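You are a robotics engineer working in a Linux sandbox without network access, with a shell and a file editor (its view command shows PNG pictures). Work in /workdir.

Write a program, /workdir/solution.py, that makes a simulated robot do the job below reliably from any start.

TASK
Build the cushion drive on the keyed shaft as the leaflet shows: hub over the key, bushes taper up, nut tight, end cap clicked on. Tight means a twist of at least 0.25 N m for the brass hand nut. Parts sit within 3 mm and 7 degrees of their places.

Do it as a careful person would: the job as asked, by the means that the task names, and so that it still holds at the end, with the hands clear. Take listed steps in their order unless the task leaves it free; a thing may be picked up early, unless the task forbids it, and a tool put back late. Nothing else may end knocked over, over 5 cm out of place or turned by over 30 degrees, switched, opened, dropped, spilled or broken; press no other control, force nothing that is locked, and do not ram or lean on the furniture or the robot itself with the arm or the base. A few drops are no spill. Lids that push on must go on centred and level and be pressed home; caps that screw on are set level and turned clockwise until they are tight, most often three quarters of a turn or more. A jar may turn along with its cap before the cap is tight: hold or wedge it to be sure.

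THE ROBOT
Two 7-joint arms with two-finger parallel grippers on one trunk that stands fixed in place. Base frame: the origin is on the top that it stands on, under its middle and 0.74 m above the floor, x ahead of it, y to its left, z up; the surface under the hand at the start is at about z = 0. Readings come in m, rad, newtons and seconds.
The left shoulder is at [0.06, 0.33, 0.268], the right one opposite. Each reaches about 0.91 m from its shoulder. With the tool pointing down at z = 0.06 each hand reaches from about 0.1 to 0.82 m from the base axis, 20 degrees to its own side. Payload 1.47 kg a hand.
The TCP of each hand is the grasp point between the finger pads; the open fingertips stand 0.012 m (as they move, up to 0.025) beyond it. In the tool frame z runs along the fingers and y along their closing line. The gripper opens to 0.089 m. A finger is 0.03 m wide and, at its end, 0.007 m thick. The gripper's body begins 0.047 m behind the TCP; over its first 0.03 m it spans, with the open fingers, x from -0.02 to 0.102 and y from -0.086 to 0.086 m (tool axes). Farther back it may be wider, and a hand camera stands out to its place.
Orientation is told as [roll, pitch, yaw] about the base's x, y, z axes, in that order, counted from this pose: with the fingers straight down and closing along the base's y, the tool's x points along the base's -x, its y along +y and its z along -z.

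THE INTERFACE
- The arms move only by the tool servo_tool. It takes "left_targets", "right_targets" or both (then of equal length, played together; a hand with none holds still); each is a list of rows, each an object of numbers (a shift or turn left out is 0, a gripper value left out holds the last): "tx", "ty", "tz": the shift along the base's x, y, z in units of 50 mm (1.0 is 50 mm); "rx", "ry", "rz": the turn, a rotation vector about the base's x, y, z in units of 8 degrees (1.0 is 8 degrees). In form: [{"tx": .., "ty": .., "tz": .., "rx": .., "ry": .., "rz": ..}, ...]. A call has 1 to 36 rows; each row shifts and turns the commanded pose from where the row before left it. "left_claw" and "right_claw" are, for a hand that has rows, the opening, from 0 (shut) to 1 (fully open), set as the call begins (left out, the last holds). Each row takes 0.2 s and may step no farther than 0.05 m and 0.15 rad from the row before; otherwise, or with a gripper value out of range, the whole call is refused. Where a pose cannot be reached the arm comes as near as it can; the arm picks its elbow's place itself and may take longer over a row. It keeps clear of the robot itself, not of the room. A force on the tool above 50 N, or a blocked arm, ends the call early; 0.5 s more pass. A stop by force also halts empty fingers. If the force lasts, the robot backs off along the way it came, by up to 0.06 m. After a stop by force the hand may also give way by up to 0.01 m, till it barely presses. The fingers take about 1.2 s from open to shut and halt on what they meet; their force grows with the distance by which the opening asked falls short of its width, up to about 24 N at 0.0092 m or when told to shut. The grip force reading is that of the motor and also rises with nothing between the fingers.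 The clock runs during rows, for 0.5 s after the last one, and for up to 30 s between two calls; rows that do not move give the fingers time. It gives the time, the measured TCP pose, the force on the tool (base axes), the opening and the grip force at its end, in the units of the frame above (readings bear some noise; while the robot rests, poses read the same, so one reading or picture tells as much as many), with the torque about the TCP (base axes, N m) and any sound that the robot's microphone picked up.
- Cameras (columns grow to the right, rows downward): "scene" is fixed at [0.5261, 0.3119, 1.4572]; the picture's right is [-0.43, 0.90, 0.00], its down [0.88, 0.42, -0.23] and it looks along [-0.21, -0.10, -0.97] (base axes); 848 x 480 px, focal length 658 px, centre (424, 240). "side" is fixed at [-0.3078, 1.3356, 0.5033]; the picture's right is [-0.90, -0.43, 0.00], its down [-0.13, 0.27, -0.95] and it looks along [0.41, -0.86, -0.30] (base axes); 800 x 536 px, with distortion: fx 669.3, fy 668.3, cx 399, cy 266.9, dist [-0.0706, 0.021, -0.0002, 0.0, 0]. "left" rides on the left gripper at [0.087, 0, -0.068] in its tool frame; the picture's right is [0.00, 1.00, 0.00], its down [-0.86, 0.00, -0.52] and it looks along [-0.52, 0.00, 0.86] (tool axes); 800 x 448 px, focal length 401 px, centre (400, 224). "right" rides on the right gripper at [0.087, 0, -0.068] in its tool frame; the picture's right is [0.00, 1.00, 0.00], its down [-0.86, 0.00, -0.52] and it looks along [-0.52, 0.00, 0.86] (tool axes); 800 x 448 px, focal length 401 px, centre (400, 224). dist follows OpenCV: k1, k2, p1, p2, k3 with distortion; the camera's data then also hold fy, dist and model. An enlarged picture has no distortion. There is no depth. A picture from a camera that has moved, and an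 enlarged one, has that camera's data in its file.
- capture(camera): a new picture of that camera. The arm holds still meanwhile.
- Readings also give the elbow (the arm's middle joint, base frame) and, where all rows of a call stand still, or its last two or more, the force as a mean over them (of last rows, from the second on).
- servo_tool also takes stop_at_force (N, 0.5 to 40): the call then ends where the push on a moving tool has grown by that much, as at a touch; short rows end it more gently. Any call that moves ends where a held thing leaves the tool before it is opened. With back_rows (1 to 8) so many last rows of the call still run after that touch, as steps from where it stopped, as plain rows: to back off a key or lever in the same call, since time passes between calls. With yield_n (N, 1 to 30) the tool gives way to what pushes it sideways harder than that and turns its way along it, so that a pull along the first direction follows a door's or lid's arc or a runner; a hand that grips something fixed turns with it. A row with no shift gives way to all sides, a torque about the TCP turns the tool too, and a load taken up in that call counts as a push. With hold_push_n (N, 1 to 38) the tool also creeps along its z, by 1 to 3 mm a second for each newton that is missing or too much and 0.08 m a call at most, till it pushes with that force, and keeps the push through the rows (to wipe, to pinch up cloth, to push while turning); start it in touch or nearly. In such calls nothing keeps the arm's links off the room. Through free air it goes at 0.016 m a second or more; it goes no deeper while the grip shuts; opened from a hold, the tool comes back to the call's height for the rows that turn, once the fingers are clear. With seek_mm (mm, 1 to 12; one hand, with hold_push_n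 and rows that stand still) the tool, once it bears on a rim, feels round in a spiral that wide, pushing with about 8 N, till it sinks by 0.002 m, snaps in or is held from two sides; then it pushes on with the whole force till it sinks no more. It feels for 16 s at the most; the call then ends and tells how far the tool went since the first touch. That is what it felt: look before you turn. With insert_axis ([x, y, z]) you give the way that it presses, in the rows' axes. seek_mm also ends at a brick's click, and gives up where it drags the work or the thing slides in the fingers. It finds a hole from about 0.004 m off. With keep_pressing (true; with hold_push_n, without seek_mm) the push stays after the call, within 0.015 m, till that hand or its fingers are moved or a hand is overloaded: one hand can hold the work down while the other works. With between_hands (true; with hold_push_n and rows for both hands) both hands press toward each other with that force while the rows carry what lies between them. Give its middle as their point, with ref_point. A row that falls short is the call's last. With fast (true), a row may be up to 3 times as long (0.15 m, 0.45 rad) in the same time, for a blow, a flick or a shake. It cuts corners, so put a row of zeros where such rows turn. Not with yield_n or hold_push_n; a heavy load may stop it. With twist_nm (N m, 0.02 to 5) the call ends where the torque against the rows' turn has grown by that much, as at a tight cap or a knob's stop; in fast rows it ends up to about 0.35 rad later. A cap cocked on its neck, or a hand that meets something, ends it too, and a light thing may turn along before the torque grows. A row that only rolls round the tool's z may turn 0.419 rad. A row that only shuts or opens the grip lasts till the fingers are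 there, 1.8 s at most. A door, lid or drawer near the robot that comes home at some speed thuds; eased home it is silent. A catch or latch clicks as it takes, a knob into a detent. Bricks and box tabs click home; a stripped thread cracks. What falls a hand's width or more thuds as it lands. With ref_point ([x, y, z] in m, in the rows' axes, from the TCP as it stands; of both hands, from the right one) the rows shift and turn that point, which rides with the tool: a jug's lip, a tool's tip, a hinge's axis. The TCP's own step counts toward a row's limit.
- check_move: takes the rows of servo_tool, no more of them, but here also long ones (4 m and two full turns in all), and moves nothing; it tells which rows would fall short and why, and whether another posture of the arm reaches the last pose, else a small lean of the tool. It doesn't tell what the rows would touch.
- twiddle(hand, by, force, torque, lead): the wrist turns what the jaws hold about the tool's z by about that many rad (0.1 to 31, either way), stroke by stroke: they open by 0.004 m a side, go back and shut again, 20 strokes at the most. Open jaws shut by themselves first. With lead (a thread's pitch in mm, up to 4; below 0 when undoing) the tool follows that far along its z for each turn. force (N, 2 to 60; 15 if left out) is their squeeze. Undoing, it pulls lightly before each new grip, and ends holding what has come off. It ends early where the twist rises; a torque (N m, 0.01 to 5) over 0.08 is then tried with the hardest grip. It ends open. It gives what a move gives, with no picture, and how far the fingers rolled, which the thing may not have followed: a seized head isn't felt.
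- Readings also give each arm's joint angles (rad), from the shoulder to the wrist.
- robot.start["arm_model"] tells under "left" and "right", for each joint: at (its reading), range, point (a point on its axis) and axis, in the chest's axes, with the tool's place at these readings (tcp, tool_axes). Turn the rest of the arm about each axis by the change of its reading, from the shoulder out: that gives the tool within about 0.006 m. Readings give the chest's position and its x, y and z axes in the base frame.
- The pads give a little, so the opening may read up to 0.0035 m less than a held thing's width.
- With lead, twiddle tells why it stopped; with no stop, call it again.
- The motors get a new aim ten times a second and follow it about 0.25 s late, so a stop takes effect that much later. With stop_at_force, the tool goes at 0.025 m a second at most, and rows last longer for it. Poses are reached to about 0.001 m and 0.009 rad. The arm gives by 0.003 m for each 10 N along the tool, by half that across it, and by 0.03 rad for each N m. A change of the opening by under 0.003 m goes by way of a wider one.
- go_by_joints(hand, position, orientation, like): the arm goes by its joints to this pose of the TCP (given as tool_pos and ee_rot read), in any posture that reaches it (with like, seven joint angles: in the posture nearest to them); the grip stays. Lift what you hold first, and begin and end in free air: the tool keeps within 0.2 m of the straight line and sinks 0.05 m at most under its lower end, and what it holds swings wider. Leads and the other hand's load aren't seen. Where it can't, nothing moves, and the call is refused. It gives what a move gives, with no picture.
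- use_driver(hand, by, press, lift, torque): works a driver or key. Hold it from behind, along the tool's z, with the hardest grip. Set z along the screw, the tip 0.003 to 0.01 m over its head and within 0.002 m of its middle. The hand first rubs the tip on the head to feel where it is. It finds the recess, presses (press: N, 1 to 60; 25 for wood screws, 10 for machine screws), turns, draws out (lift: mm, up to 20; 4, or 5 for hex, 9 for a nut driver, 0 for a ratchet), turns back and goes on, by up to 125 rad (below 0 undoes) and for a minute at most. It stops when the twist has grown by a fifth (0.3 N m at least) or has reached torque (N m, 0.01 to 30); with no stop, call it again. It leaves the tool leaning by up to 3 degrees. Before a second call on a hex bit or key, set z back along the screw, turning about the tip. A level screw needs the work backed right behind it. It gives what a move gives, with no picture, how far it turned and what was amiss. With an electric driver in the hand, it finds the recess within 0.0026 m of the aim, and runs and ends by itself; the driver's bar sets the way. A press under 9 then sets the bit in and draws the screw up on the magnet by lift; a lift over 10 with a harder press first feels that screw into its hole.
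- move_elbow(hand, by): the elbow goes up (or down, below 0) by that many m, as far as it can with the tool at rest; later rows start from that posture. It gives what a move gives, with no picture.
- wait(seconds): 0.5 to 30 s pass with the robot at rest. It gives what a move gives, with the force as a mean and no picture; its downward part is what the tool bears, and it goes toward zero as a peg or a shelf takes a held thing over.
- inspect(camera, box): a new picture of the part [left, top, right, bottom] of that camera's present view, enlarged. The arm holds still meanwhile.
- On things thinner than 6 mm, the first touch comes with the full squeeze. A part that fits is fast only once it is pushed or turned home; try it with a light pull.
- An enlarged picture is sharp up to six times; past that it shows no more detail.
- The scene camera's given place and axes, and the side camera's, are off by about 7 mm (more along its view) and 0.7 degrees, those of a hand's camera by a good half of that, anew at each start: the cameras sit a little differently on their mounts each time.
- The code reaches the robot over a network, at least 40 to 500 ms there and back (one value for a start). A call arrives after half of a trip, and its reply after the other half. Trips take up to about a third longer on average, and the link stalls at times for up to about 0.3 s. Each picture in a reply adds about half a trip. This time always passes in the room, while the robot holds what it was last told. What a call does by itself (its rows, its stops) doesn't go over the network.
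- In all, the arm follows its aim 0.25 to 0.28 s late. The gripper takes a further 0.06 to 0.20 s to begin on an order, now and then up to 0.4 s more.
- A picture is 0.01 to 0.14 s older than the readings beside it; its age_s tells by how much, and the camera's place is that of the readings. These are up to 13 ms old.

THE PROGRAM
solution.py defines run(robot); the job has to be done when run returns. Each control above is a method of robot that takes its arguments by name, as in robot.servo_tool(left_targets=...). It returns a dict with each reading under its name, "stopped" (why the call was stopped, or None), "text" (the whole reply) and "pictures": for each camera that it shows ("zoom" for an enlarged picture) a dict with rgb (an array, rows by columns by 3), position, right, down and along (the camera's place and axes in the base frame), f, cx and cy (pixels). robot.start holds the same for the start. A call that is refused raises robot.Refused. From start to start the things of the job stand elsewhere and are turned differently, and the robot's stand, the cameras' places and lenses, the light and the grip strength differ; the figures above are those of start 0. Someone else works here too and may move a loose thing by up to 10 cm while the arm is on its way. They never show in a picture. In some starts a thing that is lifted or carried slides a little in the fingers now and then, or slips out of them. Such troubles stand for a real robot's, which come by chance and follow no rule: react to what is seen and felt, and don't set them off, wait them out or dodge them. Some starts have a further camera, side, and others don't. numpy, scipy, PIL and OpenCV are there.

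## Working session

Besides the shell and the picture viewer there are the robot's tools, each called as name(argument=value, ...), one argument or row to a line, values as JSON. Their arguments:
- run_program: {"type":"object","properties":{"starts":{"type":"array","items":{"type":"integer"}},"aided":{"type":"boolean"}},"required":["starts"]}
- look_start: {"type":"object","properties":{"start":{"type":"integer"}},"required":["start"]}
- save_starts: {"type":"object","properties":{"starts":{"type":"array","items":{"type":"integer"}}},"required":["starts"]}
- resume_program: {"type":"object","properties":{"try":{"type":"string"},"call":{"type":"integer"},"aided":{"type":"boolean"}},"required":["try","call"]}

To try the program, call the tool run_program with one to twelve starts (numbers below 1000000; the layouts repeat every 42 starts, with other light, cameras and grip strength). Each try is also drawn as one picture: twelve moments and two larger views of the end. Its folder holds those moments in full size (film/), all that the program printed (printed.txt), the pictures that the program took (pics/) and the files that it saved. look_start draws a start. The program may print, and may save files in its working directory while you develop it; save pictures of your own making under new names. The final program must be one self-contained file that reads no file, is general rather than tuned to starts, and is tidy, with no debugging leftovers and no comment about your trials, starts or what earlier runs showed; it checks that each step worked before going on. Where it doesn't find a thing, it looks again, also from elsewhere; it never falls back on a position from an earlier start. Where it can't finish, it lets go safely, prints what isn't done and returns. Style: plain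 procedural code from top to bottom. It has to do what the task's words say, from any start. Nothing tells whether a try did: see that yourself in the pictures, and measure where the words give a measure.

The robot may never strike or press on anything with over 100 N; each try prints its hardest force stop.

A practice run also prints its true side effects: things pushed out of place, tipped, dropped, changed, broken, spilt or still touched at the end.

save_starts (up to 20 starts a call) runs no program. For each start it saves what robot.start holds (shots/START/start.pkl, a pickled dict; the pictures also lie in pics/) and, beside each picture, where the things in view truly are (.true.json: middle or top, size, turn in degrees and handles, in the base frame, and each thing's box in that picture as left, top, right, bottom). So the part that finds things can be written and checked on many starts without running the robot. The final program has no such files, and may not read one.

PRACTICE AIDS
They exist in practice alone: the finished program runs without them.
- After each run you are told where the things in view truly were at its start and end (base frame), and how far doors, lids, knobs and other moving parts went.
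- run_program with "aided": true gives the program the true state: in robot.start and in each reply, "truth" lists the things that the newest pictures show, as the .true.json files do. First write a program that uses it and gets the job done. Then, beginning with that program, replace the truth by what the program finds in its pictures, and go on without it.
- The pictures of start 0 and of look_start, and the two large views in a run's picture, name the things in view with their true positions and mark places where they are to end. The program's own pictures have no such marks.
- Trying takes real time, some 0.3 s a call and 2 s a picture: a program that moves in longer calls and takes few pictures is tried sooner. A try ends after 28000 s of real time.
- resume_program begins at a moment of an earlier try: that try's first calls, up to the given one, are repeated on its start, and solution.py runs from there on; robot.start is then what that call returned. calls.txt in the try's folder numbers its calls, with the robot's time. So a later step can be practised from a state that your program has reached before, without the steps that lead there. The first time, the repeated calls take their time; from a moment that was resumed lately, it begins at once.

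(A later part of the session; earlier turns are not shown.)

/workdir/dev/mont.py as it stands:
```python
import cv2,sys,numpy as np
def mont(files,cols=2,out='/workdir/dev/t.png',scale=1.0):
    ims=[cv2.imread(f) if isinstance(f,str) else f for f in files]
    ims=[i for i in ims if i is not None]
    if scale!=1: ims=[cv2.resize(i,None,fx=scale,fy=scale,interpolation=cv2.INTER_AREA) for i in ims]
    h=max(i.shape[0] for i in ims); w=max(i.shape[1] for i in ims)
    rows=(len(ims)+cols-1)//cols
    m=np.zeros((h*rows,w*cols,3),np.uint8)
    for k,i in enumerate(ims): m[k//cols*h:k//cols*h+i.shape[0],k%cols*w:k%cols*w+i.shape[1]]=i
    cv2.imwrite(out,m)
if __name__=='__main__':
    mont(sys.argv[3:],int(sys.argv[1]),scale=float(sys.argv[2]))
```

```bash
cd /workdir/dev; cat src/30_find.py
```

```text
# ---------------------------------------------------------------- finding

SHOULDER = {"left": np.array([0.06, 0.33, 0.0]), "right": np.array([0.06, -0.33, 0.0])}
MAP_CORNER, MAP_CELL, MAP_SIZE = np.array([-0.2, -0.8]), 0.002, (500, 850)
COLOUR = {"hub": "grey", "pin": "grey", "washer": "grey", "bush": "red", "sleeve": "bronze", "pulley": "blue",
          "spacer": "black", "nut": "yellow", "cap": "yellow"}
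ON_BENCH = np.array([0.003, 0.003, 0, 0, 0, 0.1])
FREE = np.array([0.003, 0.003, 0.003, 0.1, 0.1, 0.1])


def ramp(value, start, end):
    return np.clip((value - start) / (end - start), 0, 1).astype(np.float32)


def colours(view):
    """Maps from 0 to 1 of each colour, judged against the bench top's own."""
    if "colours" not in view:
        log = np.log(cv2.GaussianBlur(view["rgb"], (0, 0), 0.6).astype(np.float32) + 6)
        tone = np.dstack([log[..., 0] - log[..., 1], log[..., 2] - log[..., 1], log.mean(2)])
        few = tone[::4, ::4].reshape(-1, 3)
        bench = np.all((few > [0.1, -0.55, 3.9]) & (few < [0.5, -0.12, 5.5]), axis=1)
        red, blue, light = np.moveaxis(tone - (np.median(few[bench], 0) if bench.any() else [0.22, -0.29, 4.7]), 2, 0)
        cool = (blue - red) / 0.5
        view["colours"] = {
            "bench": ramp(np.hypot(red, blue), 0.22, 0.12) * ramp(light, -1.0, -0.6),
            "grey": ramp(cool, 0.2, 0.5) * ramp(cool, 1.6, 1.3) * ramp(light, -1.0, -0.6) * ramp(blue, 0, 0.1),
            "slate": ramp(cool, 1.2, 1.5) * ramp(cool, 3.2, 2.8) * ramp(light, -1.4, -1.0),
            "blue": ramp(cool, 2.4, 3.0),
            "red": ramp(red, 0.25, 0.5) * ramp(blue + red / 2, -0.1, 0.1),
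            "bronze": ramp(blue, -0.1, -0.3) * ramp(red, 0.0, 0.12),
            "yellow": ramp(blue + red, -0.2, -0.35) * ramp(red, 0.2, 0.08),
            "black": ramp(light, -0.55, -0.9) * ramp(abs(red), 0.45, 0.3) * ramp(cool, 1.7, 1.4)}
    return view["colours"]


def open_pixels(view, things):
    """1 where the picture shows neither the fingers nor one of these things."""
    place, axes = view["tool"]
    hulls = [corners(low - 2 * MM, high + 2 * MM) @ axes.T + place for low, high in finger_boxes(view["width"])]
    for thing in things:
        kind = thing["kind"]
        rings = [ring(r + 1, z)[::2, :3] for r, z in OUTLINE.get(kind, [])]
        pieces = [np.vstack(pair) for pair in zip(rings, rings[1:])]
        if kind in BOXES and kind != "shaft":
            pieces.append(corners(BOXES[kind][0] - 1.5 * MM, BOXES[kind][1] + 1.5 * MM))
        hulls += [piece @ thing["R"].T + thing["p"] for piece in pieces]
    mask = np.ones(view["rgb"].shape[:2], np.uint8)
    eye, lens = camera_of(view)
    for hull in hulls:
        ahead = hull[(hull - eye) @ lens[:, 2] > 0.01]
        if len(ahead) > 2:
            cv2.fillConvexPoly(mask, cv2.convexHull(project(view, ahead).astype(np.int32)), 0)
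    return mask


def colour_map(views, masks, colour, height):
    """How much of a colour the views agree on over the bench, on a level at this height."""
    total, count = np.zeros(MAP_SIZE, np.float32), np.full(MAP_SIZE, 0.05, np.float32)
    for view, mask in zip(views, masks):
        eye, axes = camera_of(view)
        lens = np.array([[view["f"], 0, view["centre"][0]], [0, view["f"], view["centre"][1]], [0, 0, 1]])
        warp = lens @ axes.T @ np.column_stack([[0, MAP_CELL, 0], [MAP_CELL, 0, 0], np.r_[MAP_CORNER, height] - eye])
        rows, columns = np.indices(MAP_SIZE, np.float32, sparse=True)
        depth = np.float32(warp[2, 0]) * columns + np.float32(warp[2, 1]) * rows + np.float32(warp[2, 2])
        near = (depth > 0.05) * np.minimum(0.3 / np.maximum(depth, 0.05), 1) ** 2
        for target, image in ((total, colours(view)[colour] * mask), (count, mask.astype(np.float32))):
            target += near * cv2.warpPerspective(image, warp, MAP_SIZE[::-1],
                                                 flags=cv2.INTER_LINEAR | cv2.WARP_INVERSE_MAP)
    return total / count


def best_spots(level_map, inside, outside, count, least):
    """The places where the map is set inside one shape and clear in another: (score, place)."""
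    kernel = inside / inside.sum() - outside / outside.sum()
    score = cv2.filter2D(level_map, -1, kernel.astype(np.float32))
    rows, columns = np.nonzero((score == ndimage.maximum_filter(score, 11)) & (score > least))
    spots = [(score[r, c], np.r_[MAP_CORNER + MAP_CELL * np.array([r, c]), 0]) for r, c in zip(rows, columns)]
    return sorted(spots, key=lambda spot: -spot[0])[:count]


def kernel_points(reach):
    ticks = np.arange(-round(reach / MAP_CELL), round(reach / MAP_CELL) + 1) * MAP_CELL
    return np.stack(np.meshgrid(ticks, ticks, [0], indexing="ij"), -1)[:, :, 0]


def views_of(views, point, count=4):
    """The nearest views that show a point."""
    showing = [view for view in views if in_picture(view, project(view, point), 12)
               and not behind_fingers(view, point)]
    return sorted(showing, key=lambda view: np.linalg.norm(camera_of(view)[0] - point) / view["f"])[:count]


def find_fixture(views, kind, yaws, lean=0.0):
    """Find the shaft's plate, the rack or the leaflet by its footprint, then by its edges."""
    low, high = BOXES[kind]
    if kind == "leaflet":
        high = high * [0.4, 1, 0]
    masks = [open_pixels(view, []) for view in views]
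    level_map = colour_map(views, masks, "slate" if kind == "shaft" else "grey", high[2])
    spots = []
    for yaw in yaws:
        local = kernel_points(np.hypot(*high[:2]) + 0.02) @ turn(UP * yaw)
        distance = box_distance(local, low - UP, high + UP)
        border = (distance > 0.004) & (distance < 0.018) & ((local[..., 0] < high[0]) | (kind != "leaflet"))
        spots += [(score, place, yaw) for score, place in best_spots(level_map, distance < 0, border, 30, 0.3)]
    found = []
    for score, place, yaw in sorted(spots, key=lambda spot: -spot[0]):
        if len(found) < 4 and all(np.linalg.norm(place - thing["p"]) > 0.04 for thing in found):
            thing = make_thing(kind, place, turn(UP * yaw) @ turn([0, lean, 0]))
            for shifts in (grid(0.012, 0.0015), grid(0.07, 0.001, thing["R"].T[1:2])) * 2:
                thing = sweep(views, thing, shifts)
            thing = refine(views, thing, np.array([0.005, 0.005, 0, 0, 0, 0.05]), widths=(5, 4, 3, 2, 1.5))
            found.append({**thing, "merit": score * np.nansum(match(views, thing))})
    return max(found, key=lambda thing: thing["merit"], default=None)


def measure_mount(hand, views, shaft):
    """Measure how a hand's camera sits on its mount from the plate's screws; gives the shaft's pose too."""
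    sightings = []
    for view in views:
        seen = refine([view], sweep([view], shaft, grid(0.012, 0.0007)), FREE, widths=(4, 3, 2, 1.5, 1))
        for number, screw in enumerate(SCREWS @ seen["R"].T + seen["p"]):
            if visible(view, ring(5, 0.5, screw)[:, :3], [seen]).all():
                shifts = grid(0.0012, 0.0001)
                inner, outer = (sample(view["rgb"][..., 1].astype(np.float32),
                                       project(view, ring(radius, 0, screw)[:, :3] + shifts[:, None])).mean(1)
                                for radius in (1.75, 3.25))
                if (outer - inner).max() > 15:
                    sightings.append((view, number, project(view, screw + shifts[(outer - inner).argmax()])))

    def placed(x):
        return make_thing("shaft", shaft["p"] + [x[6], x[7], 0], turn(UP * x[8]) @ shaft["R"])

    def errors(x):
        screws = SCREWS @ placed(x)["R"].T + placed(x)["p"]
        return np.hstack([project(view, screws[number], x[:6]) - pixel for view, number, pixel in sightings]
                         + [x[:3] / 0.02, x[3:6] / 0.04])

    if len(sightings) < 9:
        return None
    fit = least_squares(errors, np.r_[STATE["mount"][hand], 0, 0, 0], loss="cauchy", f_scale=0.5, x_scale=0.001)
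    if np.median(abs(fit.fun)) > 0.5:
        return None
    STATE["mount"][hand] = fit.x[:6]
    return placed(fit.x)


def darkness(views, thing, points):
    """How dark points given in a thing's frame look, as a mean over those in sight; points are (set, n, 3)."""
    total, count = np.zeros(len(points)), np.full(len(points), 1e-6)
    points = points @ thing["R"].T + thing["p"]
    for view in views:
        seen = visible(view, points.reshape(-1, 3), [thing]).reshape(points.shape[:2])
        light = np.log(sample(view["rgb"], project(view, points)).mean(-1) + 20)
        if seen.any():
            total += ((np.median(light[seen]) - light) * seen).sum(1)
            count += seen.sum(1)
    return total / count


def face_the_key(views, thing):
    """Turn the frame of the shaft or the hub so that x points to its key or keyway."""
    if thing["kind"] == "shaft":
        angles = np.radians(np.arange(0, 360, 90))
        patch = np.array([(13, y, z) for y in (-1, 0, 1) for z in (35, 45, 55, 62)] + [(11.7, 0, 66)])
    else:
        angles = np.radians(np.arange(0, 360, 60))
        patch = np.array([(x, y, 46.6) for x in (12, 12.6, 13.2) for y in (-2, -1, 0, 1, 2)])
    points = np.array([patch * MM @ turn(UP * angle).T for angle in angles])
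    return {**thing, "R": thing["R"] @ turn(UP * angles[darkness(views, thing, points).argmax()])}


def merit(views, thing, blockers=()):
    """From 0 to 1: how well the pictures bear a part out, by its edges and by its colour."""
    line = np.array(OUTLINE[thing["kind"]], float)
    skin = np.vstack([ring(*spot)[::2, :3] for spot in (line[:-1] + line[1:]) / 2]) @ thing["R"].T + thing["p"]
    scores = []
    for view, edges in zip(views, match(views, thing, blockers)):
        seen = visible(view, skin, [thing, *blockers])
        if seen.any() and edges > 0:
            tint = sample(colours(view)[COLOUR[thing["kind"]]], project(view, skin[seen])).mean()
            scores.append(edges * min(tint / 0.35, 1))
    return np.mean(sorted(scores)[len(scores) // 3:]) if scores else 0.0


def resting(kind, spot, tilt, yaw, floor=0.0):
    """A part that rests with its middle over a spot, its axis tilted toward a heading."""
    axes = turn(UP * yaw) @ turn([0, tilt, 0])
    line = np.array(OUTLINE[kind]) * MM
    lowest = (line[:, 1] * np.cos(tilt) - line[:, 0] * np.sin(tilt)).min() if tilt else 0.0
    foot = np.asarray(spot) - axes[:, 2] * HEIGHT[kind] / 2
    return make_thing(kind, [foot[0], foot[1], floor - lowest], axes)


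def things_near(things, point, reach=0.12):
    return [thing for thing in things if thing["kind"] in BOXES or np.linalg.norm(middle(thing) - point) < reach]


def floor_at(spot, things):
    """The height of what a part over this spot rests on."""
    return max([BOXES[thing["kind"]][1, 2] for thing in things if thing["kind"] in ("shaft", "rack")
                and distance_to(thing, spot * [1, 1, 0] + UP * 0.005) < 0], default=0.0)


def polish(views, pose, play, blockers):
    pose = refine(views, pose, play, blockers)
    return {**pose, "merit": merit(views, pose, blockers)}


def fit_standing(views, kind, spot, things):
    """The best pose of a part that stands near a spot, either way up."""
    blockers, floor = things_near(things, spot), floor_at(spot, things)
    poses = [resting(kind, spot, 0, 0, floor)]
    if kind not in ("washer", "spacer"):
        poses.append(resting(kind, spot, np.pi, 0, floor))
    if floor and kind == "pin":
        poses.append(resting(kind, spot, 0, 0, floor - 0.0074))
    fits = []
    for pose in poses:
        pose = sweep(views, pose, grid(0.007, 0.001), blockers)
        if kind in HOLES:
            turned = [{**pose, "R": turn(UP * yaw) @ pose["R"]} for yaw in np.radians(np.arange(0, 60, 4))]
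            pose = max(turned, key=lambda each: np.nansum(match(views[:2], each)))
        fits.append(polish(views, pose, ON_BENCH, blockers))
    return max(fits, key=lambda pose: pose["merit"] + 0.03 * pose["R"][2, 2])


def fit_fallen(views, kind, spot, things):
    """The best pose of a part that lies or leans near a spot."""
    blockers = things_near(things, spot)
    fits = []
    for tilt in np.radians([97, 55, 125] if kind == "pin" else [90, 45]):
        lying = abs(np.cos(tilt)) < 0.2
        if lying or (len(views) > 1 and min(distance_to(thing, spot + UP * 0.005) for thing in blockers) < 0.015):
            poses = [sweep(views, resting(kind, spot, tilt, yaw, lying * floor_at(spot, things)), grid(0.009, 0.0015))
                     for yaw in np.radians(np.arange(0, 360, 15))]
            for pose in sorted(poses, key=lambda pose: -np.nansum(match(views, pose)))[:3]:
                if not lying:
                    pose = sweep(views, pose, grid(0.005, 0.00125, np.eye(3)), blockers)
                    pose = refine(views, pose, FREE * 2, blockers, widths=(4, 3, 2))
                fits.append(polish(views, pose, ON_BENCH if lying else FREE, blockers))
    return max(fits, key=lambda pose: pose["merit"])


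def likely_spots(views, kind, things):
    """Spots on the bench that have a part's colour and size, the likeliest first."""
    radius, height = RADIUS[kind], HEIGHT[kind]
    masks = [open_pixels(view, things) for view in views]
    bench = cv2.blur(colour_map(views, masks, "bench", 0) + colour_map(views, masks, "slate", 0.016),
                     (int(radius / MM) + 31,) * 2)
    away = np.linalg.norm(kernel_points(radius + 0.022), axis=-1)
    searches = [(0.008 if kind == "hub" else min(height / 2, radius), radius, max(radius, height / 2) + 0.007)]
    if kind == "pin":
        searches += [(height / 2, 0.007, 0.022), (height, 0.006, 0.013)]
    spots = [spot for level_height, inside, outside in searches
             for spot in best_spots(colour_map(views, masks, COLOUR[kind], level_height) * (bench > 0.25),
                                    away < inside, abs(away - outside) < 0.003, 40, 0.12)]
    spots = [spot for _, spot in sorted(spots, key=lambda spot: -spot[0])]
    for rack in [thing for thing in things if thing["kind"] == "rack" and kind == "pin"]:
        for along in np.arange(-0.12, 0.13, 0.04):
            spot = rack["p"] + rack["R"][:, 1] * along
            pin = sweep(views_of(views, spot), make_thing(kind, spot + UP * 0.0074),
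                        np.arange(-0.02, 0.02, 0.001)[:, None] * rack["R"][:, 1], [rack])
            if merit(views_of(views, spot), pin, [rack]) > 0.35:
                spots.insert(0, pin["p"] * [1, 1, 0])
    return [spot for spot in spots if views_of(views, spot)
            and min(np.linalg.norm(spot - foot) for foot in SHOULDER.values()) < 0.69]


def find_parts(views, kind, count, things, decoys=()):
    """Up to count parts of a kind, the most certain first, apart from the things already known."""
    spots, found = likely_spots(views, kind, things), []
    for fit, tries in ((fit_standing, 3 * count + 4), (fit_fallen, count + 5)):
        tried = list(decoys)
        for spot in spots:
            sure = [part for part in found if part["merit"] > 0.5]
            if len(sure) >= count or len(tried) >= tries + len(decoys):
                break
            if (all(np.linalg.norm((spot - other)[:2]) > 0.008 for other in tried)
                    and all(np.linalg.norm((middle(part) - spot)[:2]) > RADIUS[kind] + 0.008 for part in sure)):
                tried.append(spot)
                found.append(fit(views_of(views, spot), kind, spot, things))
    parts = []
    for part in sorted(found, key=lambda part: -part["merit"]):
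        inside = np.array([0.4, 0.6, 0.8])[:, None] * HEIGHT[kind] * part["R"][:, 2] + part["p"]
        if part["merit"] > 0.2 and all(distance_to(thing, inside).min() > 0.003 for thing in things + parts):
            parts.append(part)
    return parts[:count]
```

```bash
cd /workdir/dev; cat src/40_arm.py src/50_plan.py
```

```text
# ---------------------------------------------------------------- moving

DOWN, AT_ZERO = np.diag([1.0, -1.0, -1.0]), np.diag([-1.0, 1.0, -1.0])
CAMERA = np.array([0.087, 0.0, -0.068])
OPEN, SAFE_HEIGHT = 0.089, 0.21
OTHER = {"left": "right", "right": "left"}
OUTWARD = {"left": 1, "right": -1}


def call(name, **arguments):
    """Use one of the robot's controls and keep its readings."""
    reply = getattr(STATE["robot"], name)(**arguments)
    if "left_tool_pos" in reply:
        STATE["reading"] = reply
    return reply


def reading(hand, name):
    return np.array(STATE["reading"][f"{hand}_{name}"])


def tool_pose(hand):
    return reading(hand, "tool_pos"), Rotation.from_euler("xyz", reading(hand, "ee_rot")).as_matrix() @ AT_ZERO


def tool_axes(yaw, pitch=0.0):
    """Fingers down, the camera's side toward a heading, pitched about the closing line."""
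    return turn(UP * yaw) @ turn([0, pitch, 0]) @ DOWN


def raised(pose, by=0.0, least=0.0):
    place = pose[0] + UP * by
    return place + UP * max(least - place[2], 0), pose[1]


def look(hand):
    picture = call("capture", camera=hand)["pictures"][hand]
    return make_view(picture, hand, tool_pose(hand), reading(hand, "width"))


def forward(hand, joints):
    """Tool places and axes, joint points and joint axes for rows of joint angles."""
    model, chest = STATE["robot"].start["arm_model"][hand], np.array(STATE["reading"]["chest position"])
    rotation, shift, points, axes = np.tile(np.eye(3), (len(joints), 1, 1)), chest, [], []
    for angle, point, axis in zip((joints - model["at"]).T, np.array(model["point"]), unit(np.array(model["axis"]))):
        points.append(rotation @ point + shift)
        axes.append(rotation @ axis)
        rotation = rotation @ turn(angle[:, None] * axis)
        shift = points[-1] - rotation @ point
    return (rotation @ model["tcp"] + shift, rotation @ np.array(model["tool_axes"]).T,
            np.stack(points, 1), np.stack(axes, 1))


def inverse(hand, places, axes, near=None):
    """Elbow-up joint angles for rows of tool poses, and how far each stays inside the joints' ranges."""
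    low, high = np.array(STATE["robot"].start["arm_model"][hand]["range"]).T
    joints = np.tile([0, -0.2, 0, 1.4, 0, 1.6, 0] if near is None else near, (len(places), 1))
    if near is None:
        senses = np.sign(forward(hand, joints[:1])[3][0, :, 2])
        bearing = heading(places - 0.27 * axes[:, :, 2] - SHOULDER[hand])
        joints[:, 0] = senses[0] * bearing
        joints[:, 6] = senses[6] * wrap(heading(np.cross(UP, axes[:, :, 1])) - bearing)
    ease = np.array([1, 1, 0.3, 1, 1, 1, 1])
    for _ in range(25):
        now, now_axes, points, spins = forward(hand, joints)
        error = np.hstack([places - now, 0.3 * turn_between(now_axes, axes)])
        if abs(error).max() < 1e-4:
            break
        slopes = np.concatenate([np.cross(spins, now[:, None] - points), 0.3 * spins], 2) * ease[:, None]
        damped = slopes.transpose(0, 2, 1) @ slopes + 1e-3 * np.eye(6)
        step = (slopes @ np.linalg.solve(damped, error[..., None]))[..., 0] * ease
        joints = np.clip(joints + step / np.maximum(abs(step).max(1, keepdims=True) / 0.4, 1), low, high)
    room = np.minimum(joints - low, high - joints).min(1)
    return joints, np.where(abs(error).max(1) < 0.001, room, -1.0)


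def joints_for(hand, pose, near=None):
    joints, room = inverse(hand, pose[0][None], pose[1][None], near)
    return joints[0] if room[0] >= 0 else None


def box_points(low, high, spacing):
    """Points on the faces of a box."""
    ticks = [np.linspace(a, b, 1 + int(np.ceil((b - a) / spacing))) for a, b in zip(low, high)]
    points = np.stack(np.meshgrid(*ticks), -1).reshape(-1, 3)
    return points[box_distance(points, low, high) > -1e-9]


def finger_points(width):
    return np.vstack([box_points(*box, spacing * MM) for box, spacing in zip(finger_boxes(width), (5, 7, 10, 12) * 2)])


BODY_POINTS = np.vstack([box_points(*box, spacing * MM) for box, spacing in zip(BODY, (10, 25, 14, 14, 16, 34))])


def hand_points(*widths):
    """Points on the hand in the tool frame, with the fingers at each of these openings."""
    return np.vstack([BODY_POINTS] + [finger_points(width) for width in widths])


def clearance(points, places, axes, things):
    """For rows of tool poses: the least distance of points on the tool from the things and the bench top."""
    points = points @ axes.transpose(0, 2, 1) + places[:, None]
    gap = points[..., 2].min(1) + 0.002
    for thing in things:
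        near = distance_to(thing, points[:, ::23]).min(1) < 0.055
        if near.any():
            gap[near] = np.minimum(gap[near], distance_to(thing, points[near]).min(1))
    return gap


def settle(hand, goal):
    """Note where the arm is now aimed; tells whether it got to the goal."""
    place, axes = tool_pose(hand)
    arrived = np.linalg.norm(place - goal[0]) < 0.0025 and np.linalg.norm(turn_between(axes, goal[1])) < 0.025
    STATE["aim"][hand] = goal if arrived and not STATE["reading"]["stopped"] else (place, axes)
    return arrived


def move(hand, poses, speed=0.2, width=None, **options):
    """Move the tool straight from pose to pose; tells whether it got to the last."""
    (place, axes), rows = STATE["aim"][hand], []
    for goal, goal_axes in poses:
        shift, spin = goal - place, turn_between(axes, goal_axes)
        count = int(np.ceil(max(np.linalg.norm(shift) / (0.2 * speed), np.linalg.norm(spin) / 0.14, 1)))
        row = np.r_[shift / 0.05, np.degrees(spin) / 8] / count
        rows += [dict(zip(("tx", "ty", "tz", "rx", "ry", "rz"), row.tolist()))] * count
        place, axes = goal, goal_axes
    if width is not None:
        options[hand + "_claw"] = float(min(width / OPEN, 1))
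    for first in range(0, len(rows), 36):
        if call("servo_tool", **{hand + "_targets": rows[first:first + 36]}, **options)["stopped"]:
            break
    return settle(hand, poses[-1])


def set_fingers(hand, width):
    move(hand, [STATE["aim"][hand]], width=width)
    return reading(hand, "width")


def swing(hand, goal, points, things, lowest, margin):
    """The lowest clear way by the joints from over here to over a goal: its poses and last joint angles."""
    for height in np.arange(lowest, 0.4, 0.02):
        ends = [raised(pose, least=height) for pose in (tool_pose(hand), goal)]
        first, last = joints_for(hand, ends[0], reading(hand, "joint angles")), joints_for(hand, ends[1])
        if first is not None and last is not None:
            count = 2 + int(max(abs(last - first)[:6].max() / 0.05, abs(last - first)[6] / 0.13))
            places, axes, _, _ = forward(hand, np.linspace(first, last, count))
            gaps = clearance(points, places, axes, things)
            near_ends = [0.7 * gaps[end] + 0.1 * np.linalg.norm(places - places[end], axis=1) for end in (0, -1)]
            if np.all(gaps > np.minimum(margin, np.minimum(*near_ends))):
                return [ends[0], *zip(places[1:-1], axes[1:-1]), ends[1]], last
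    return None, None


def go_by_joints(hand, pose, joints):
    angles = Rotation.from_matrix(pose[1] @ AT_ZERO).as_euler("xyz")
    try:
        call("go_by_joints", hand=hand, position=pose[0].tolist(), orientation=angles.tolist(), like=joints.tolist())
    except STATE["robot"].Refused:
        return False
    arrived = settle(hand, pose)
    STATE["aim"][hand] = tool_pose(hand)
    return arrived


def travel(hand, pose, width=OPEN):
    """Bring an empty hand to a pose, over all that stands on the bench; the other hand makes way."""
    if STATE["parked"][OTHER[hand]] is False:
        park(OTHER[hand])
    STATE["parked"][hand] = False
    way, joints = swing(hand, pose, hand_points(width), STATE["things"], SAFE_HEIGHT, 0.03)
    if way is None:
        return False
    if way[0][0][2] > reading(hand, "tool_pos")[2] + 0.005:
        move(hand, [way[0]])
    if not go_by_joints(hand, way[-1], joints) and not move(hand, way):
        return False
    if way[-1][0][2] > pose[0][2] + 0.001 or abs(reading(hand, "width") - width) > 0.004:
        return move(hand, [pose], width=width)
    return True


def park(hand):
    """Swing an arm out to its own side."""
    STATE["parked"][OTHER[hand]], other = True, STATE["parked"][OTHER[hand]]
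    bearing = OUTWARD[hand] * np.pi / 2
    arrived = travel(hand, (SHOULDER[hand] + level(bearing) * 0.25 + UP * 0.33, tool_axes(bearing)))
    STATE["parked"].update({hand: arrived, OTHER[hand]: other})
    return arrived


# ---------------------------------------------------------------- planning

# The face by which a part is held: its radius and its lowest and highest point, in mm.
FACE = {"hub": (17, 26, 46), "pin": (6, 12, 34.3), "bush": (11, 1, 17), "sleeve": (21, 18, 37),
        "pulley": (26.9, 19, 32), "washer": (26, 0.5, 7.5), "spacer": (15.9, 2, 16.5), "nut": (19.6, 6, 18),
        "cap": (9.5, 1, 13.5)}
# The turn after which a part fits its place again; parts not named fit at any turn.
PERIOD = {"hub": 360, "pulley": 60}
YAWS = np.arange(0, 360, 15)
YAW_TURNS = turn(np.radians(YAWS)[:, None] * UP)
STEEPEST = np.radians(62)


def grip_width(kind):
    return 2 * FACE[kind][0] * MM


def holds_of(kind):
    """Ways to hold a part: (cost, pitch, the tool's place and axes in the part's frame)."""
    if kind not in STATE["holds"]:
        _, low, high = np.array(FACE[kind]) * MM
        line = np.linspace(low, high, 50)[:, None] * UP
        tip, fingers = tip_reach(grip_width(kind)), hand_points(grip_width(kind) + 0.003)
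        tips = grid(0.024, 0.0015, np.eye(3)[::2]) + UP * (low + high) / 2
        tips = tips[(abs(tips[:, 0]) < 0.013) & (abs(wrap(tips[:, 0], 0.003)) < 1e-6)]
        holds = []
        for pitch in np.radians(np.arange(-180, 180, 10)):
            axes = tool_axes(0, pitch)
            local = (line - tips[:, None]) @ axes
            touch = ((abs(local[..., 0]) < 0.014) & (local[..., 2] < -0.0005) & (local[..., 2] > -0.03)).mean(1)
            for spot, length in zip(tips, touch * (high - low)):
                place = spot - axes[:, 2] * tip
                if (length > min(0.007, 0.6 * (high - low))
                        and distance_to(make_thing(kind, [0, 0, 0]), fingers @ axes.T + place).min() > 0.0011):
                    cost = max(min(0.014, high - low) - length, 0) / 0.008 + length / 0.1 + abs(spot[0]) / 0.02
                    holds.append((cost, pitch, place, axes))
        STATE["holds"][kind] = holds
    return STATE["holds"][kind]


def squared_up(part):
    """A round part with its frame turned so that y lies level."""
    axis = part["R"][:, 2]
    if part["kind"] in PERIOD:
        return part
    bearing = heading(axis) if abs(axis[2]) < 0.9999 else 0.0
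    return {**part, "R": turn(UP * bearing) @ turn([0, tilt_of(part), 0])}


def rate_poses(part, hold, points, things, wanted):
    """The tool's poses round a part for one hold, with a cost that is endless where the hand doesn't fit."""
    frames = part["R"] @ YAW_TURNS
    places, axes = frames @ hold[2] + part["p"], frames @ hold[3]
    lean = np.arccos(np.clip(-axes[:, 2, 2], -1, 1))
    gaps = np.where((lean < STEEPEST) & (abs(axes[:, 2, 1]) < 0.1), 1.0, 0.0)
    for lift in (0, 0.015, 0.04, 0.075):
        fits = gaps > 0.001
        if fits.any():
            gaps[fits] = np.minimum(gaps[fits], clearance(points, places[fits] + UP * lift, axes[fits], things))
    return places, axes, np.where(gaps > 0.001, lean + 2 * np.maximum(1 - gaps / wanted, 0) ** 2, np.inf)


def rate_reach(hand, places, axes, costs):
    """Add how hard the poses are to reach, down there and at a safe height; gives the wrist's angles too."""
    costs, wrist, fits = costs.copy(), np.zeros(len(costs)), np.isfinite(costs)
    if fits.any():
        joints, room = inverse(hand, places[fits], axes[fits])
        room = np.minimum(room, inverse(hand, places[fits] * [1, 1, 0] + UP * SAFE_HEIGHT, axes[fits])[1])
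        reach = np.linalg.norm((places[fits] - 0.27 * axes[fits][:, :, 2] - SHOULDER[hand])[:, :2], axis=1)
        costs[fits] += (np.where(room > 0.1, np.maximum(0.4 - room, 0), np.inf) + 0.3 * abs(joints[:, 4])
                        + 10 * np.maximum(0.2 - reach, 0) + 4 * np.maximum(reach - 0.5, 0))
        wrist[fits] = joints[:, 6]
    return costs, wrist


def plan_transfer(part, seats, banned=(), coaxial=False):
    """Choose hand, hold, opening and seat for taking a part to one of the seats; None where there is no way."""
    kind, width = part["kind"], grip_width(part["kind"])
    others = [thing for thing in STATE["things"] if thing is not part]
    part = squared_up(part)
    tilts = [tilt_of(thing) for thing in (part, seats[0])]
    matched = (YAWS[:, None] - YAWS) % PERIOD.get(kind, 15) == 0
    holds = []
    for hold in holds_of(kind):
        leans = [abs(abs(hold[1]) - tilt) for tilt in tilts]
        if max(leans) < STEEPEST and not (coaxial and (abs(hold[1]) > 0.01 or abs(hold[2][0]) > 1e-4)):
            holds.append((hold[0] + sum(leans), hold))
    openings = {opening: hand_points(width, opening) for opening in (width + 0.014, width + 0.007)}
    release, best = hand_points(width, width + 0.006), {"cost": np.inf}
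    for least, hold in sorted(holds, key=lambda pair: pair[0]):
        if least + 0.5 > best["cost"]:
            break
        for extra, (opening, points) in zip((0, 0.6), openings.items()):
            picks = rate_poses(part, hold, points, others, 0.007)
            if hold[0] + extra + picks[2].min() >= best["cost"]:
                continue
            for seat in seats:
                puts = rate_poses(seat, hold, release, others, 0.004)
                if hold[0] + extra + picks[2].min() + puts[2].min() >= best["cost"]:
                    continue
                for hand in SHOULDER:
                    (pick_cost, pick_wrist), (put_cost, put_wrist) = rate_reach(hand, *picks), rate_reach(hand, *puts)
                    now = tool_pose(hand)
                    for bad_hand, (place, axes) in banned:
                        if bad_hand == hand:
                            for costs, poses in ((pick_cost, picks), (put_cost, puts)):
                                costs[(np.linalg.norm(poses[0] - place, axis=1) < 0.03)
                                      & (np.einsum("nij,ij->n", poses[1], axes) > 2.9)] = np.inf
                    if np.linalg.norm((now[0] - part["p"])[:2]) < 0.06:
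                        pick_cost += 0.5 * (np.einsum("nij,ij->n", picks[1], now[1]) < 2.98)
                    costs = np.where(matched, pick_cost[:, None] + put_cost, np.inf)
                    costs += hold[0] + extra + 0.15 * abs(pick_wrist[:, None] - put_wrist) + 0.3 * STATE["parked"][hand]
                    i, j = np.unravel_index(costs.argmin(), costs.shape)
                    if costs[i, j] < best["cost"]:
                        best = {"cost": costs[i, j], "hand": hand, "opening": opening, "seat": seat,
                                "pick": (picks[0][i], picks[1][i]), "put": (puts[0][j], puts[1][j])}
    return best if "hand" in best else None
```

```bash
cd /workdir/dev; cat src/60_job.py hooks.py p_first.py build.sh dv.py
```

```text
# ---------------------------------------------------------------- surveying

COUNT = {"pulley": 1, "hub": 1, "washer": 1, "sleeve": 1, "cap": 1, "nut": 1, "spacer": 1, "bush": 6, "pin": 6}
# Camera places for seeing the whole bench: bearing from the shoulder, distance, height and pitch.
SURVEY = [(100, 0.40, 0.38, -10), (55, 0.50, 0.40, -20), (30, 0.38, 0.37, 0), (20, 0.52, 0.42, -25),
          (-20, 0.52, 0.42, -25), (-50, 0.40, 0.38, -10), (-85, 0.34, 0.38, 0)]


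def known(kind, seated=None):
    return [thing for thing in STATE["things"]
            if thing["kind"] == kind and seated in (None, thing.get("seated", False))]


def all_but(part):
    return [thing for thing in STATE["things"] if thing is not part]


def survey(hand):
    """Pictures of an arm's half of the bench."""
    views = []
    for bearing, distance, height, pitch in SURVEY:
        bearing = OUTWARD[hand] * np.radians(bearing)
        axes = tool_axes(bearing, np.radians(pitch))
        if travel(hand, (SHOULDER[hand] + level(bearing) * distance + UP * height - axes @ CAMERA, axes)):
            views.append(look(hand))
    return views


def look_at(hand, point, stations):
    """Pictures of a point from stations: side counted from the arm's bearing, pitch and distance."""
    views = []
    for side, pitch, distance in stations:
        axes = tool_axes(heading(point - SHOULDER[hand]) + np.radians(side), np.radians(pitch))
        if travel(hand, (point - axes @ (CAMERA + distance * unit(np.array([-0.37, 0, 0.93]))), axes)):
            views.append(look(hand))
    return views


def study_bench():
    """Find the fixtures, measure both cameras' mounts on the plate, then find the parts."""
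    views = survey("right") + survey("left")
    shaft = find_fixture(views, "shaft", np.radians(np.arange(-90, 90, 6)))
    if shaft is None:
        raise RuntimeError("the shaft was not found")
    others = [find_fixture(views, "rack", np.radians(np.arange(-90, 90, 3))),
              find_fixture(views, "leaflet", np.radians(np.arange(-30, 30, 3)), np.radians(30))]
    others = [thing for thing in others if thing]
    STATE["things"] += [shaft, *others]
    measured = []
    for hand in SHOULDER:
        views += look_at(hand, shaft["p"] + UP * 0.017, [(-100, 0, 0.28), (0, -20, 0.29), (100, 0, 0.28)])
        measured.append(measure_mount(hand, views_of([v for v in views if v["hand"] == hand], shaft["p"], 12), shaft))
    if None in measured:
        raise RuntimeError("the cameras could not be measured on the plate")
    shaft.update(measured[0], p=(measured[0]["p"] + measured[1]["p"]) / 2)
    shaft.update(face_the_key(views_of(views, shaft["p"], 6), shaft))
    for thing in others:
        thing.update(refine(views, thing, ON_BENCH, widths=(4, 3, 2, 1.5)))
    for kind, count in COUNT.items():
        STATE["things"] += find_parts(views, kind, count, STATE["things"])
    for hub in known("hub"):
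        hub.update(face_the_key(views_of(views, hub["p"]), hub))


# ---------------------------------------------------------------- handling

ORDER = ["hub"] + ["pin"] * 6 + ["bush"] * 6 + ["sleeve", "pulley", "washer", "spacer", "nut", "cap"]
# The height of each part's foot when it sits home, and of the first thing that it meets on the way there.
SEAT = {"hub": 0.0263, "pin": 0.0269, "bush": 0.0381, "sleeve": 0.0343, "pulley": 0.0383, "washer": 0.0728,
        "spacer": 0.0808, "nut": 0.125, "cap": 0.118}
ENTRY = {"pin": 0.0343, "bush": 0.0624}


def seats_for(kind):
    """The free places of the drive for a kind of part."""
    base = (known("hub", True) if kind in ("pin", "bush", "pulley") else known("shaft"))[0]
    spots = level(HOLE_ANGLES) * HOLE_CIRCLE @ base["R"].T if kind in ENTRY else np.zeros((1, 3))
    axes = turn(UP * heading(base["R"][:, 0])) if kind in PERIOD else np.eye(3)
    seats = [make_thing(kind, (base["p"] + spot) * [1, 1, 0] + UP * SEAT[kind], axes) for spot in spots]
    return [seat for seat in seats
            if all(np.linalg.norm(seat["p"] - part["p"]) > 0.015 for part in known(kind, True))]


def carried(part, before, after):
    """Where a held part is after the tool has gone from one pose to another."""
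    rotation = after[1] @ before[1].T
    return {**part, "p": after[0] + rotation @ (part["p"] - before[0]), "R": rotation @ part["R"]}


def aligned(tool, part, seat):
    """The tool's pose that brings the held part to a seat by the smallest turn."""
    rotation = Rotation.align_vectors(seat["R"][:, 2], part["R"][:, 2])[0].as_matrix()
    if part["kind"] in PERIOD:
        twist = heading(seat["R"][:, 0]) - heading(rotation @ part["R"][:, 0])
        rotation = turn(UP * wrap(twist, np.radians(PERIOD[part["kind"]]))) @ rotation
    return seat["p"] + rotation @ (tool[0] - part["p"]), rotation @ tool[1]


def inspect_part(hand, part):
    """Measure a part from close by; tells whether it is there."""
    views, kind = [look(hand)], part["kind"]
    if abs(part["R"][2, 2]) > 0.99:
        seen = fit_standing(views, kind, middle(part) * [1, 1, 0], all_but(part))
    else:
        blockers = things_near(all_but(part), part["p"])
        seen = polish(views, sweep(views, part, grid(0.003, 0.0005), blockers), ON_BENCH, blockers)
    if kind == "hub":
        seen = face_the_key(views, seen)
    part.update(seen)
    return seen["merit"] > 0.3


def approach(part):
    """Plan a transfer, go over the part and measure it, till the plan stands."""
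    banned, looked = [], None
    for _ in range(6):
        plan = plan_transfer(part, seats_for(part["kind"]), banned, part["kind"] == "nut")
        if plan is None:
            return None
        hand, hover = plan["hand"], raised(plan["pick"], 0.075)
        place, axes = tool_pose(hand)
        if looked == hand and np.linalg.norm(place - hover[0]) < 0.015 and np.sum(axes * hover[1]) > 2.88:
            return plan
        looked = None
        if not travel(hand, hover, max(0.06, plan["opening"])):
            banned.append((hand, plan["pick"]))
        elif inspect_part(hand, part):
            looked = hand
        else:
            return None
    return None


def grasp(plan, part):
    """Close the fingers on a part; tells whether they hold it."""
    hand, width = plan["hand"], grip_width(part["kind"])
    move(hand, [raised(plan["pick"], 0.025)], speed=0.1, width=plan["opening"])
    if move(hand, [plan["pick"]], stop_at_force=6) and -0.005 < set_fingers(hand, 0) - width < 0.002:
        return True
    set_fingers(hand, plan["opening"])
    move(hand, [raised(plan["pick"], 0.075)])
    return False


def carry(hand, part, goal):
    """Carry the held part low and slowly to a pose of the tool; tells whether it got there."""
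    place, axes = before = tool_pose(hand)
    skin = (EDGES[part["kind"]][::3, :3] @ part["R"].T + part["p"] - place) @ axes
    points = np.vstack([hand_points(grip_width(part["kind"])), skin])
    lowest = place[2] + 0.055 - (points @ axes.T + place)[:, 2].min()
    way, _ = swing(hand, goal, points, all_but(part), lowest, 0.015)
    arrived = way is not None and move(hand, [*way, goal], speed=0.15)
    part.update(carried(part, before, tool_pose(hand)))
    return arrived


def measure_held(view, part):
    """Measure how a part lies in the fingers."""
    play = np.array([0.001, 0.001, 0.0007, 0.003, 0.02, 0.02])
    part.update(refine([view], part, play, axes=view["tool"][1], widths=(4, 3, 2, 1.5, 1)))
    part["merit"] = merit([view], part)


def measure_hub(view, held):
    """Measure the seated hub's place and turn once more."""
    for hub in known("hub", True):
        blockers = [thing for thing in things_near(all_but(hub), hub["p"]) if thing is not held] + [held]
        hub.update(refine([view], hub, np.array([0.0002, 0.0002, 0, 0, 0, 0.03]), blockers, widths=(3, 2, 1.5, 1)))


def insert(hand, part, seat):
    """Lower the held part onto its seat; gives how far short of it the part has stayed."""
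    goal = aligned(tool_pose(hand), part, seat)
    move(hand, [raised(goal, ENTRY.get(part["kind"], HEIGHT["shaft"]) + 0.004 - seat["p"][2])], speed=0.05)
    move(hand, [raised(goal, -0.002)], stop_at_force=12)
    return reading(hand, "tool_pos")[2] - goal[0][2]


def install(kind):
    hand = "right" if STATE["parked"]["left"] else "left"
    part = min(known(kind, False), key=lambda part: np.linalg.norm(part["p"] - SHOULDER[hand]))
    plan = approach(part)
    if plan is None or not grasp(plan, part):
        raise RuntimeError("no grasp")
    hand, seat = plan["hand"], plan["seat"]
    if not carry(hand, part, raised(plan["put"], ENTRY.get(kind, HEIGHT["shaft"]) + 0.012 - seat["p"][2])):
        raise RuntimeError("no carry")
    view = look(hand)
    measure_held(view, part)
    if kind in ("pin", "bush", "pulley"):
        measure_hub(view, part)
    seat = min(seats_for(kind), key=lambda other: np.linalg.norm(other["p"] - seat["p"]))
    short = insert(hand, part, seat)
    if kind in ("nut", "cap") or short > 0.003:
        raise RuntimeError(f"short {short}")
    set_fingers(hand, grip_width(kind) + 0.006)
    move(hand, [raised(STATE["aim"][hand], least=SAFE_HEIGHT)])
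    view = look(hand)
    part.update(polish([view], seat, np.array([0.0005, 0.0005, 0, 0, 0, 0.05]), things_near(all_but(part), seat["p"])), seated=True)
    return part


def begin(robot):
    STATE.update(robot=robot, reading=robot.start, holds={}, parked={"left": False, "right": False})
    STATE["aim"] = {hand: tool_pose(hand) for hand in SHOULDER}
    STATE["things"] = [make_thing("stand", foot) for foot in SHOULDER.values()]
    STATE["things"] += [make_thing("post", [0, 0, 0]), make_thing("pole", [-0.012, 0, 0.11], turn([0, -0.22, 0]))]


# ---- dev hooks
import pickle as _pk, time as _tm
np.set_printoptions(precision=4, suppress=True, linewidth=170)
_call, _look, _move, _gbj = call, look, move, go_by_joints
DEV = {"n": 0, "log": None, "t0": _tm.time()}
def log(*a):
    if DEV["log"] is None: DEV["log"] = open("log.txt", "w")
    print(f"[{DEV['n']} {STATE['reading']['clock']:.0f}]", *a, file=DEV["log"], flush=True)
def snapshot():
    return {k: STATE[k] for k in STATE if k not in ("robot", "holds", "views", "reading")}
def call(name, **a):
    DEV["n"] += 1
    try: r = _call(name, **a)
    except STATE["robot"].Refused as e:
        DEV["n"] -= 1; log("REFUSED", name, e); raise
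    DEV["reply"] = r
    if r.get("truth"): DEV["truth"] = r["truth"]
    if name not in ("servo_tool", "go_by_joints", "capture", "inspect"): log(name, a, r["text"].split("clock")[0][-600:], r.get("stopped"))
    odd = [(k, v) for k, v in r.items() if k not in STATE["robot"].start and k not in ("pictures", "text", "truth", "stopped") and "joints allow" not in k and "mean" not in k and "age" not in k and k != "taken"]
    if odd or r.get("stopped"): log("   ", name, "stopped:", r.get("stopped"), odd)
    return r
def look(hand):
    v = _look(hand)
    p = dict(DEV["reply"]["pictures"][hand]); p["rgb"] = cv2.imencode(".png", p["rgb"])[1]
    _pk.dump((p, hand, v["tool"], v["width"], snapshot(), DEV["reply"].get("truth")), open(f"v{DEV['n']:04d}.pkl", "wb"))
    log("look", hand)
    return v
def _report(what, hand, goal, ok, extra=""):
    p, R = tool_pose(hand)
    log(what, hand, goal[0].round(3), "ok" if ok else "SHORT", "err", ((p - goal[0]) * 1000).round(1), (turn_between(goal[1], R) * 1000).round(), "F", reading(hand, "force"), "w", reading(hand, "width"), extra)
def move(hand, poses, *a, **k):
    ok = _move(hand, poses, *a, **k); _report("move", hand, poses[-1], ok, k or ""); return ok
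def go_by_joints(hand, pose, joints):
    ok = _gbj(hand, pose, joints); _report("gbj", hand, pose, ok, "dq %.2f" % abs(reading(hand, "joint angles") - joints).max()); return ok
def show(t):
    return t and f"{t['kind']} {(t['p']*1000).round(1)} tilt {np.degrees(np.arccos(np.clip(t['R'][2,2],-1,1))):.1f} hd {np.degrees(heading(t['R'][:,2])):.0f} yaw {np.degrees(heading(t['R'][:,0])):.1f} m {t.get('merit',0):.2f}"
def true_near(part):
    NAME = {'small steel hub':'hub','drive pin':'pin','red rubber bush':'bush','bronze bearing sleeve':'sleeve','blue pulley':'pulley','thick steel washer':'washer'}
    c = [x for x in DEV.get("truth", []) if NAME.get(x["name"], x["name"].split()[-1]) == part["kind"]]
    x = min(c, key=lambda x: np.linalg.norm(x["centre"] - middle(part)), default=None)
    return x and f"| true off {((x['centre'] - middle(part)) * 1000).round(1)} tilt {x['tilt']} yaw {x['yaw']}"
def spy(name, after):
    f = globals()[name]
    def g(*a, **k):
        t0 = _tm.time(); pre = [dict(x) if isinstance(x, dict) else x for x in a]
        r = f(*a, **k); log(f"<{name} {_tm.time() - t0:.1f}s>", after(r, a, pre)); return r
    globals()[name] = g
def _held(r, a, pre):
    R = a[0]["tool"][1]
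    return f"shift(tool) {((middle(a[1]) - middle(pre[1])) @ R * 1000).round(2)} turn {np.degrees(turn_between(pre[1]['R'], a[1]['R']) @ R).round(1)} {show(a[1])} {true_near(a[1])}"
spy("plan_transfer", lambda r, a, pre: r and f"{a[0]['kind']} {r['hand']} cost {r['cost']:.2f} open {r['opening']:.3f} lean {np.degrees(np.arccos(-r['pick'][1][2,2].clip(-1,1))):.0f}/{np.degrees(np.arccos(-r['put'][1][2,2].clip(-1,1))):.0f} pick {r['pick'][0]} seat {r['seat']['p']}")
spy("inspect_part", lambda r, a, pre: f"{r} {show(a[1])} moved {((a[1]['p'] - pre[1]['p']) * 1000).round(1)} {true_near(a[1])}")
spy("measure_held", _held)
spy("measure_hub", lambda r, a, pre: show(known("hub")[0]))
spy("insert", lambda r, a, pre: r)
spy("study_bench", lambda r, a, pre: "\n   ".join([str(STATE["mount"])] + [show(t) for t in STATE["things"][4:]]))
def checkpoint(tag=""):
    log("CHECKPOINT", tag); _pk.dump(snapshot(), open(f"s{DEV['n']:04d}.pkl", "wb"))
def restore(robot, blob, n):
    import base64, zlib
    begin(robot); STATE.update(_pk.loads(zlib.decompress(base64.b64decode(blob)))); DEV["n"] = n


def run(robot):
    begin(robot)
    study_bench()
    try:
        for kind in ORDER:
            checkpoint(kind)
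            part = install(kind)
            log("SEATED", show(part), true_near(part))
    except RuntimeError as e:
        print("stopped at", kind, e); checkpoint("stop")
    print(STATE["reading"]["clock"], _tm.time() - DEV["t0"])
#!/bin/bash
cd /workdir; cat dev/src/*.py > dev/sol.py
if [ "$1" = final ]; then cp dev/sol.py solution.py; elif [ -n "$1" ]; then cat dev/sol.py dev/hooks.py $1 > solution.py; fi
import sys; sys.path.insert(0,'/workdir/dev')
import pickle,numpy as np,cv2,time,glob
from sol import *
import sol
from mont import mont
np.set_printoptions(precision=4,suppress=True,linewidth=170)
def oldview(pic,r,h):
    return make_view(pic,h,(np.array(r[h+'_tool_pos']),Rotation.from_euler('xyz',r[h+'_ee_rot']).as_matrix()@np.diag([-1.,1,-1])),r[h+'_width'])
def draw(view,things,k=1,crop=None,blockers=()):
    im=view['rgb'][:,:,::-1].copy(); o=np.zeros(2)
    if crop is not None:
        c=project(view,middle(things[0]) if things[0]['kind'] in HEIGHT else things[0]['p']); o=np.round(c-crop).astype(int)
        im=cv2.warpAffine(im,np.float32([[1,0,-o[0]],[0,1,-o[1]]]),(2*crop,2*crop))
    im=cv2.resize(im,None,fx=k,fy=k,interpolation=cv2.INTER_CUBIC)
    for t in things:
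        _,px,_=visible_edges(view,t,blockers)
        for u in (px-o+.5)*k-.5: cv2.circle(im,tuple(np.round(u*8).astype(int).tolist()),6 if k>1 else 3,(0,255,0),-1,cv2.LINE_AA,3)
    return im
def load(f,state=False):
    p,h,tool,w,st,tr=pickle.load(open(f,'rb')); p['rgb']=cv2.imdecode(p['rgb'],1)
    if state: STATE.update(st)
    v=make_view(p,h,tool,w); v['truth']=tr; v['file']=f; return v
NAME={'small steel hub':'hub','drive pin':'pin','red rubber bush':'bush','bronze bearing sleeve':'sleeve','blue pulley':'pulley','thick steel washer':'washer'}
def tilt(t): return np.degrees(np.arccos(np.clip(t['R'][2,2],-1,1)))
def show(t):
    return t and f"{t['kind']} {(t['p']*1000).round(1)} tilt {tilt(t):.1f} hd {np.degrees(heading(t['R'][:,2])):.0f} yaw {np.degrees(heading(t['R'][:,0])):.1f} m {t.get('merit',0):.2f}"
```

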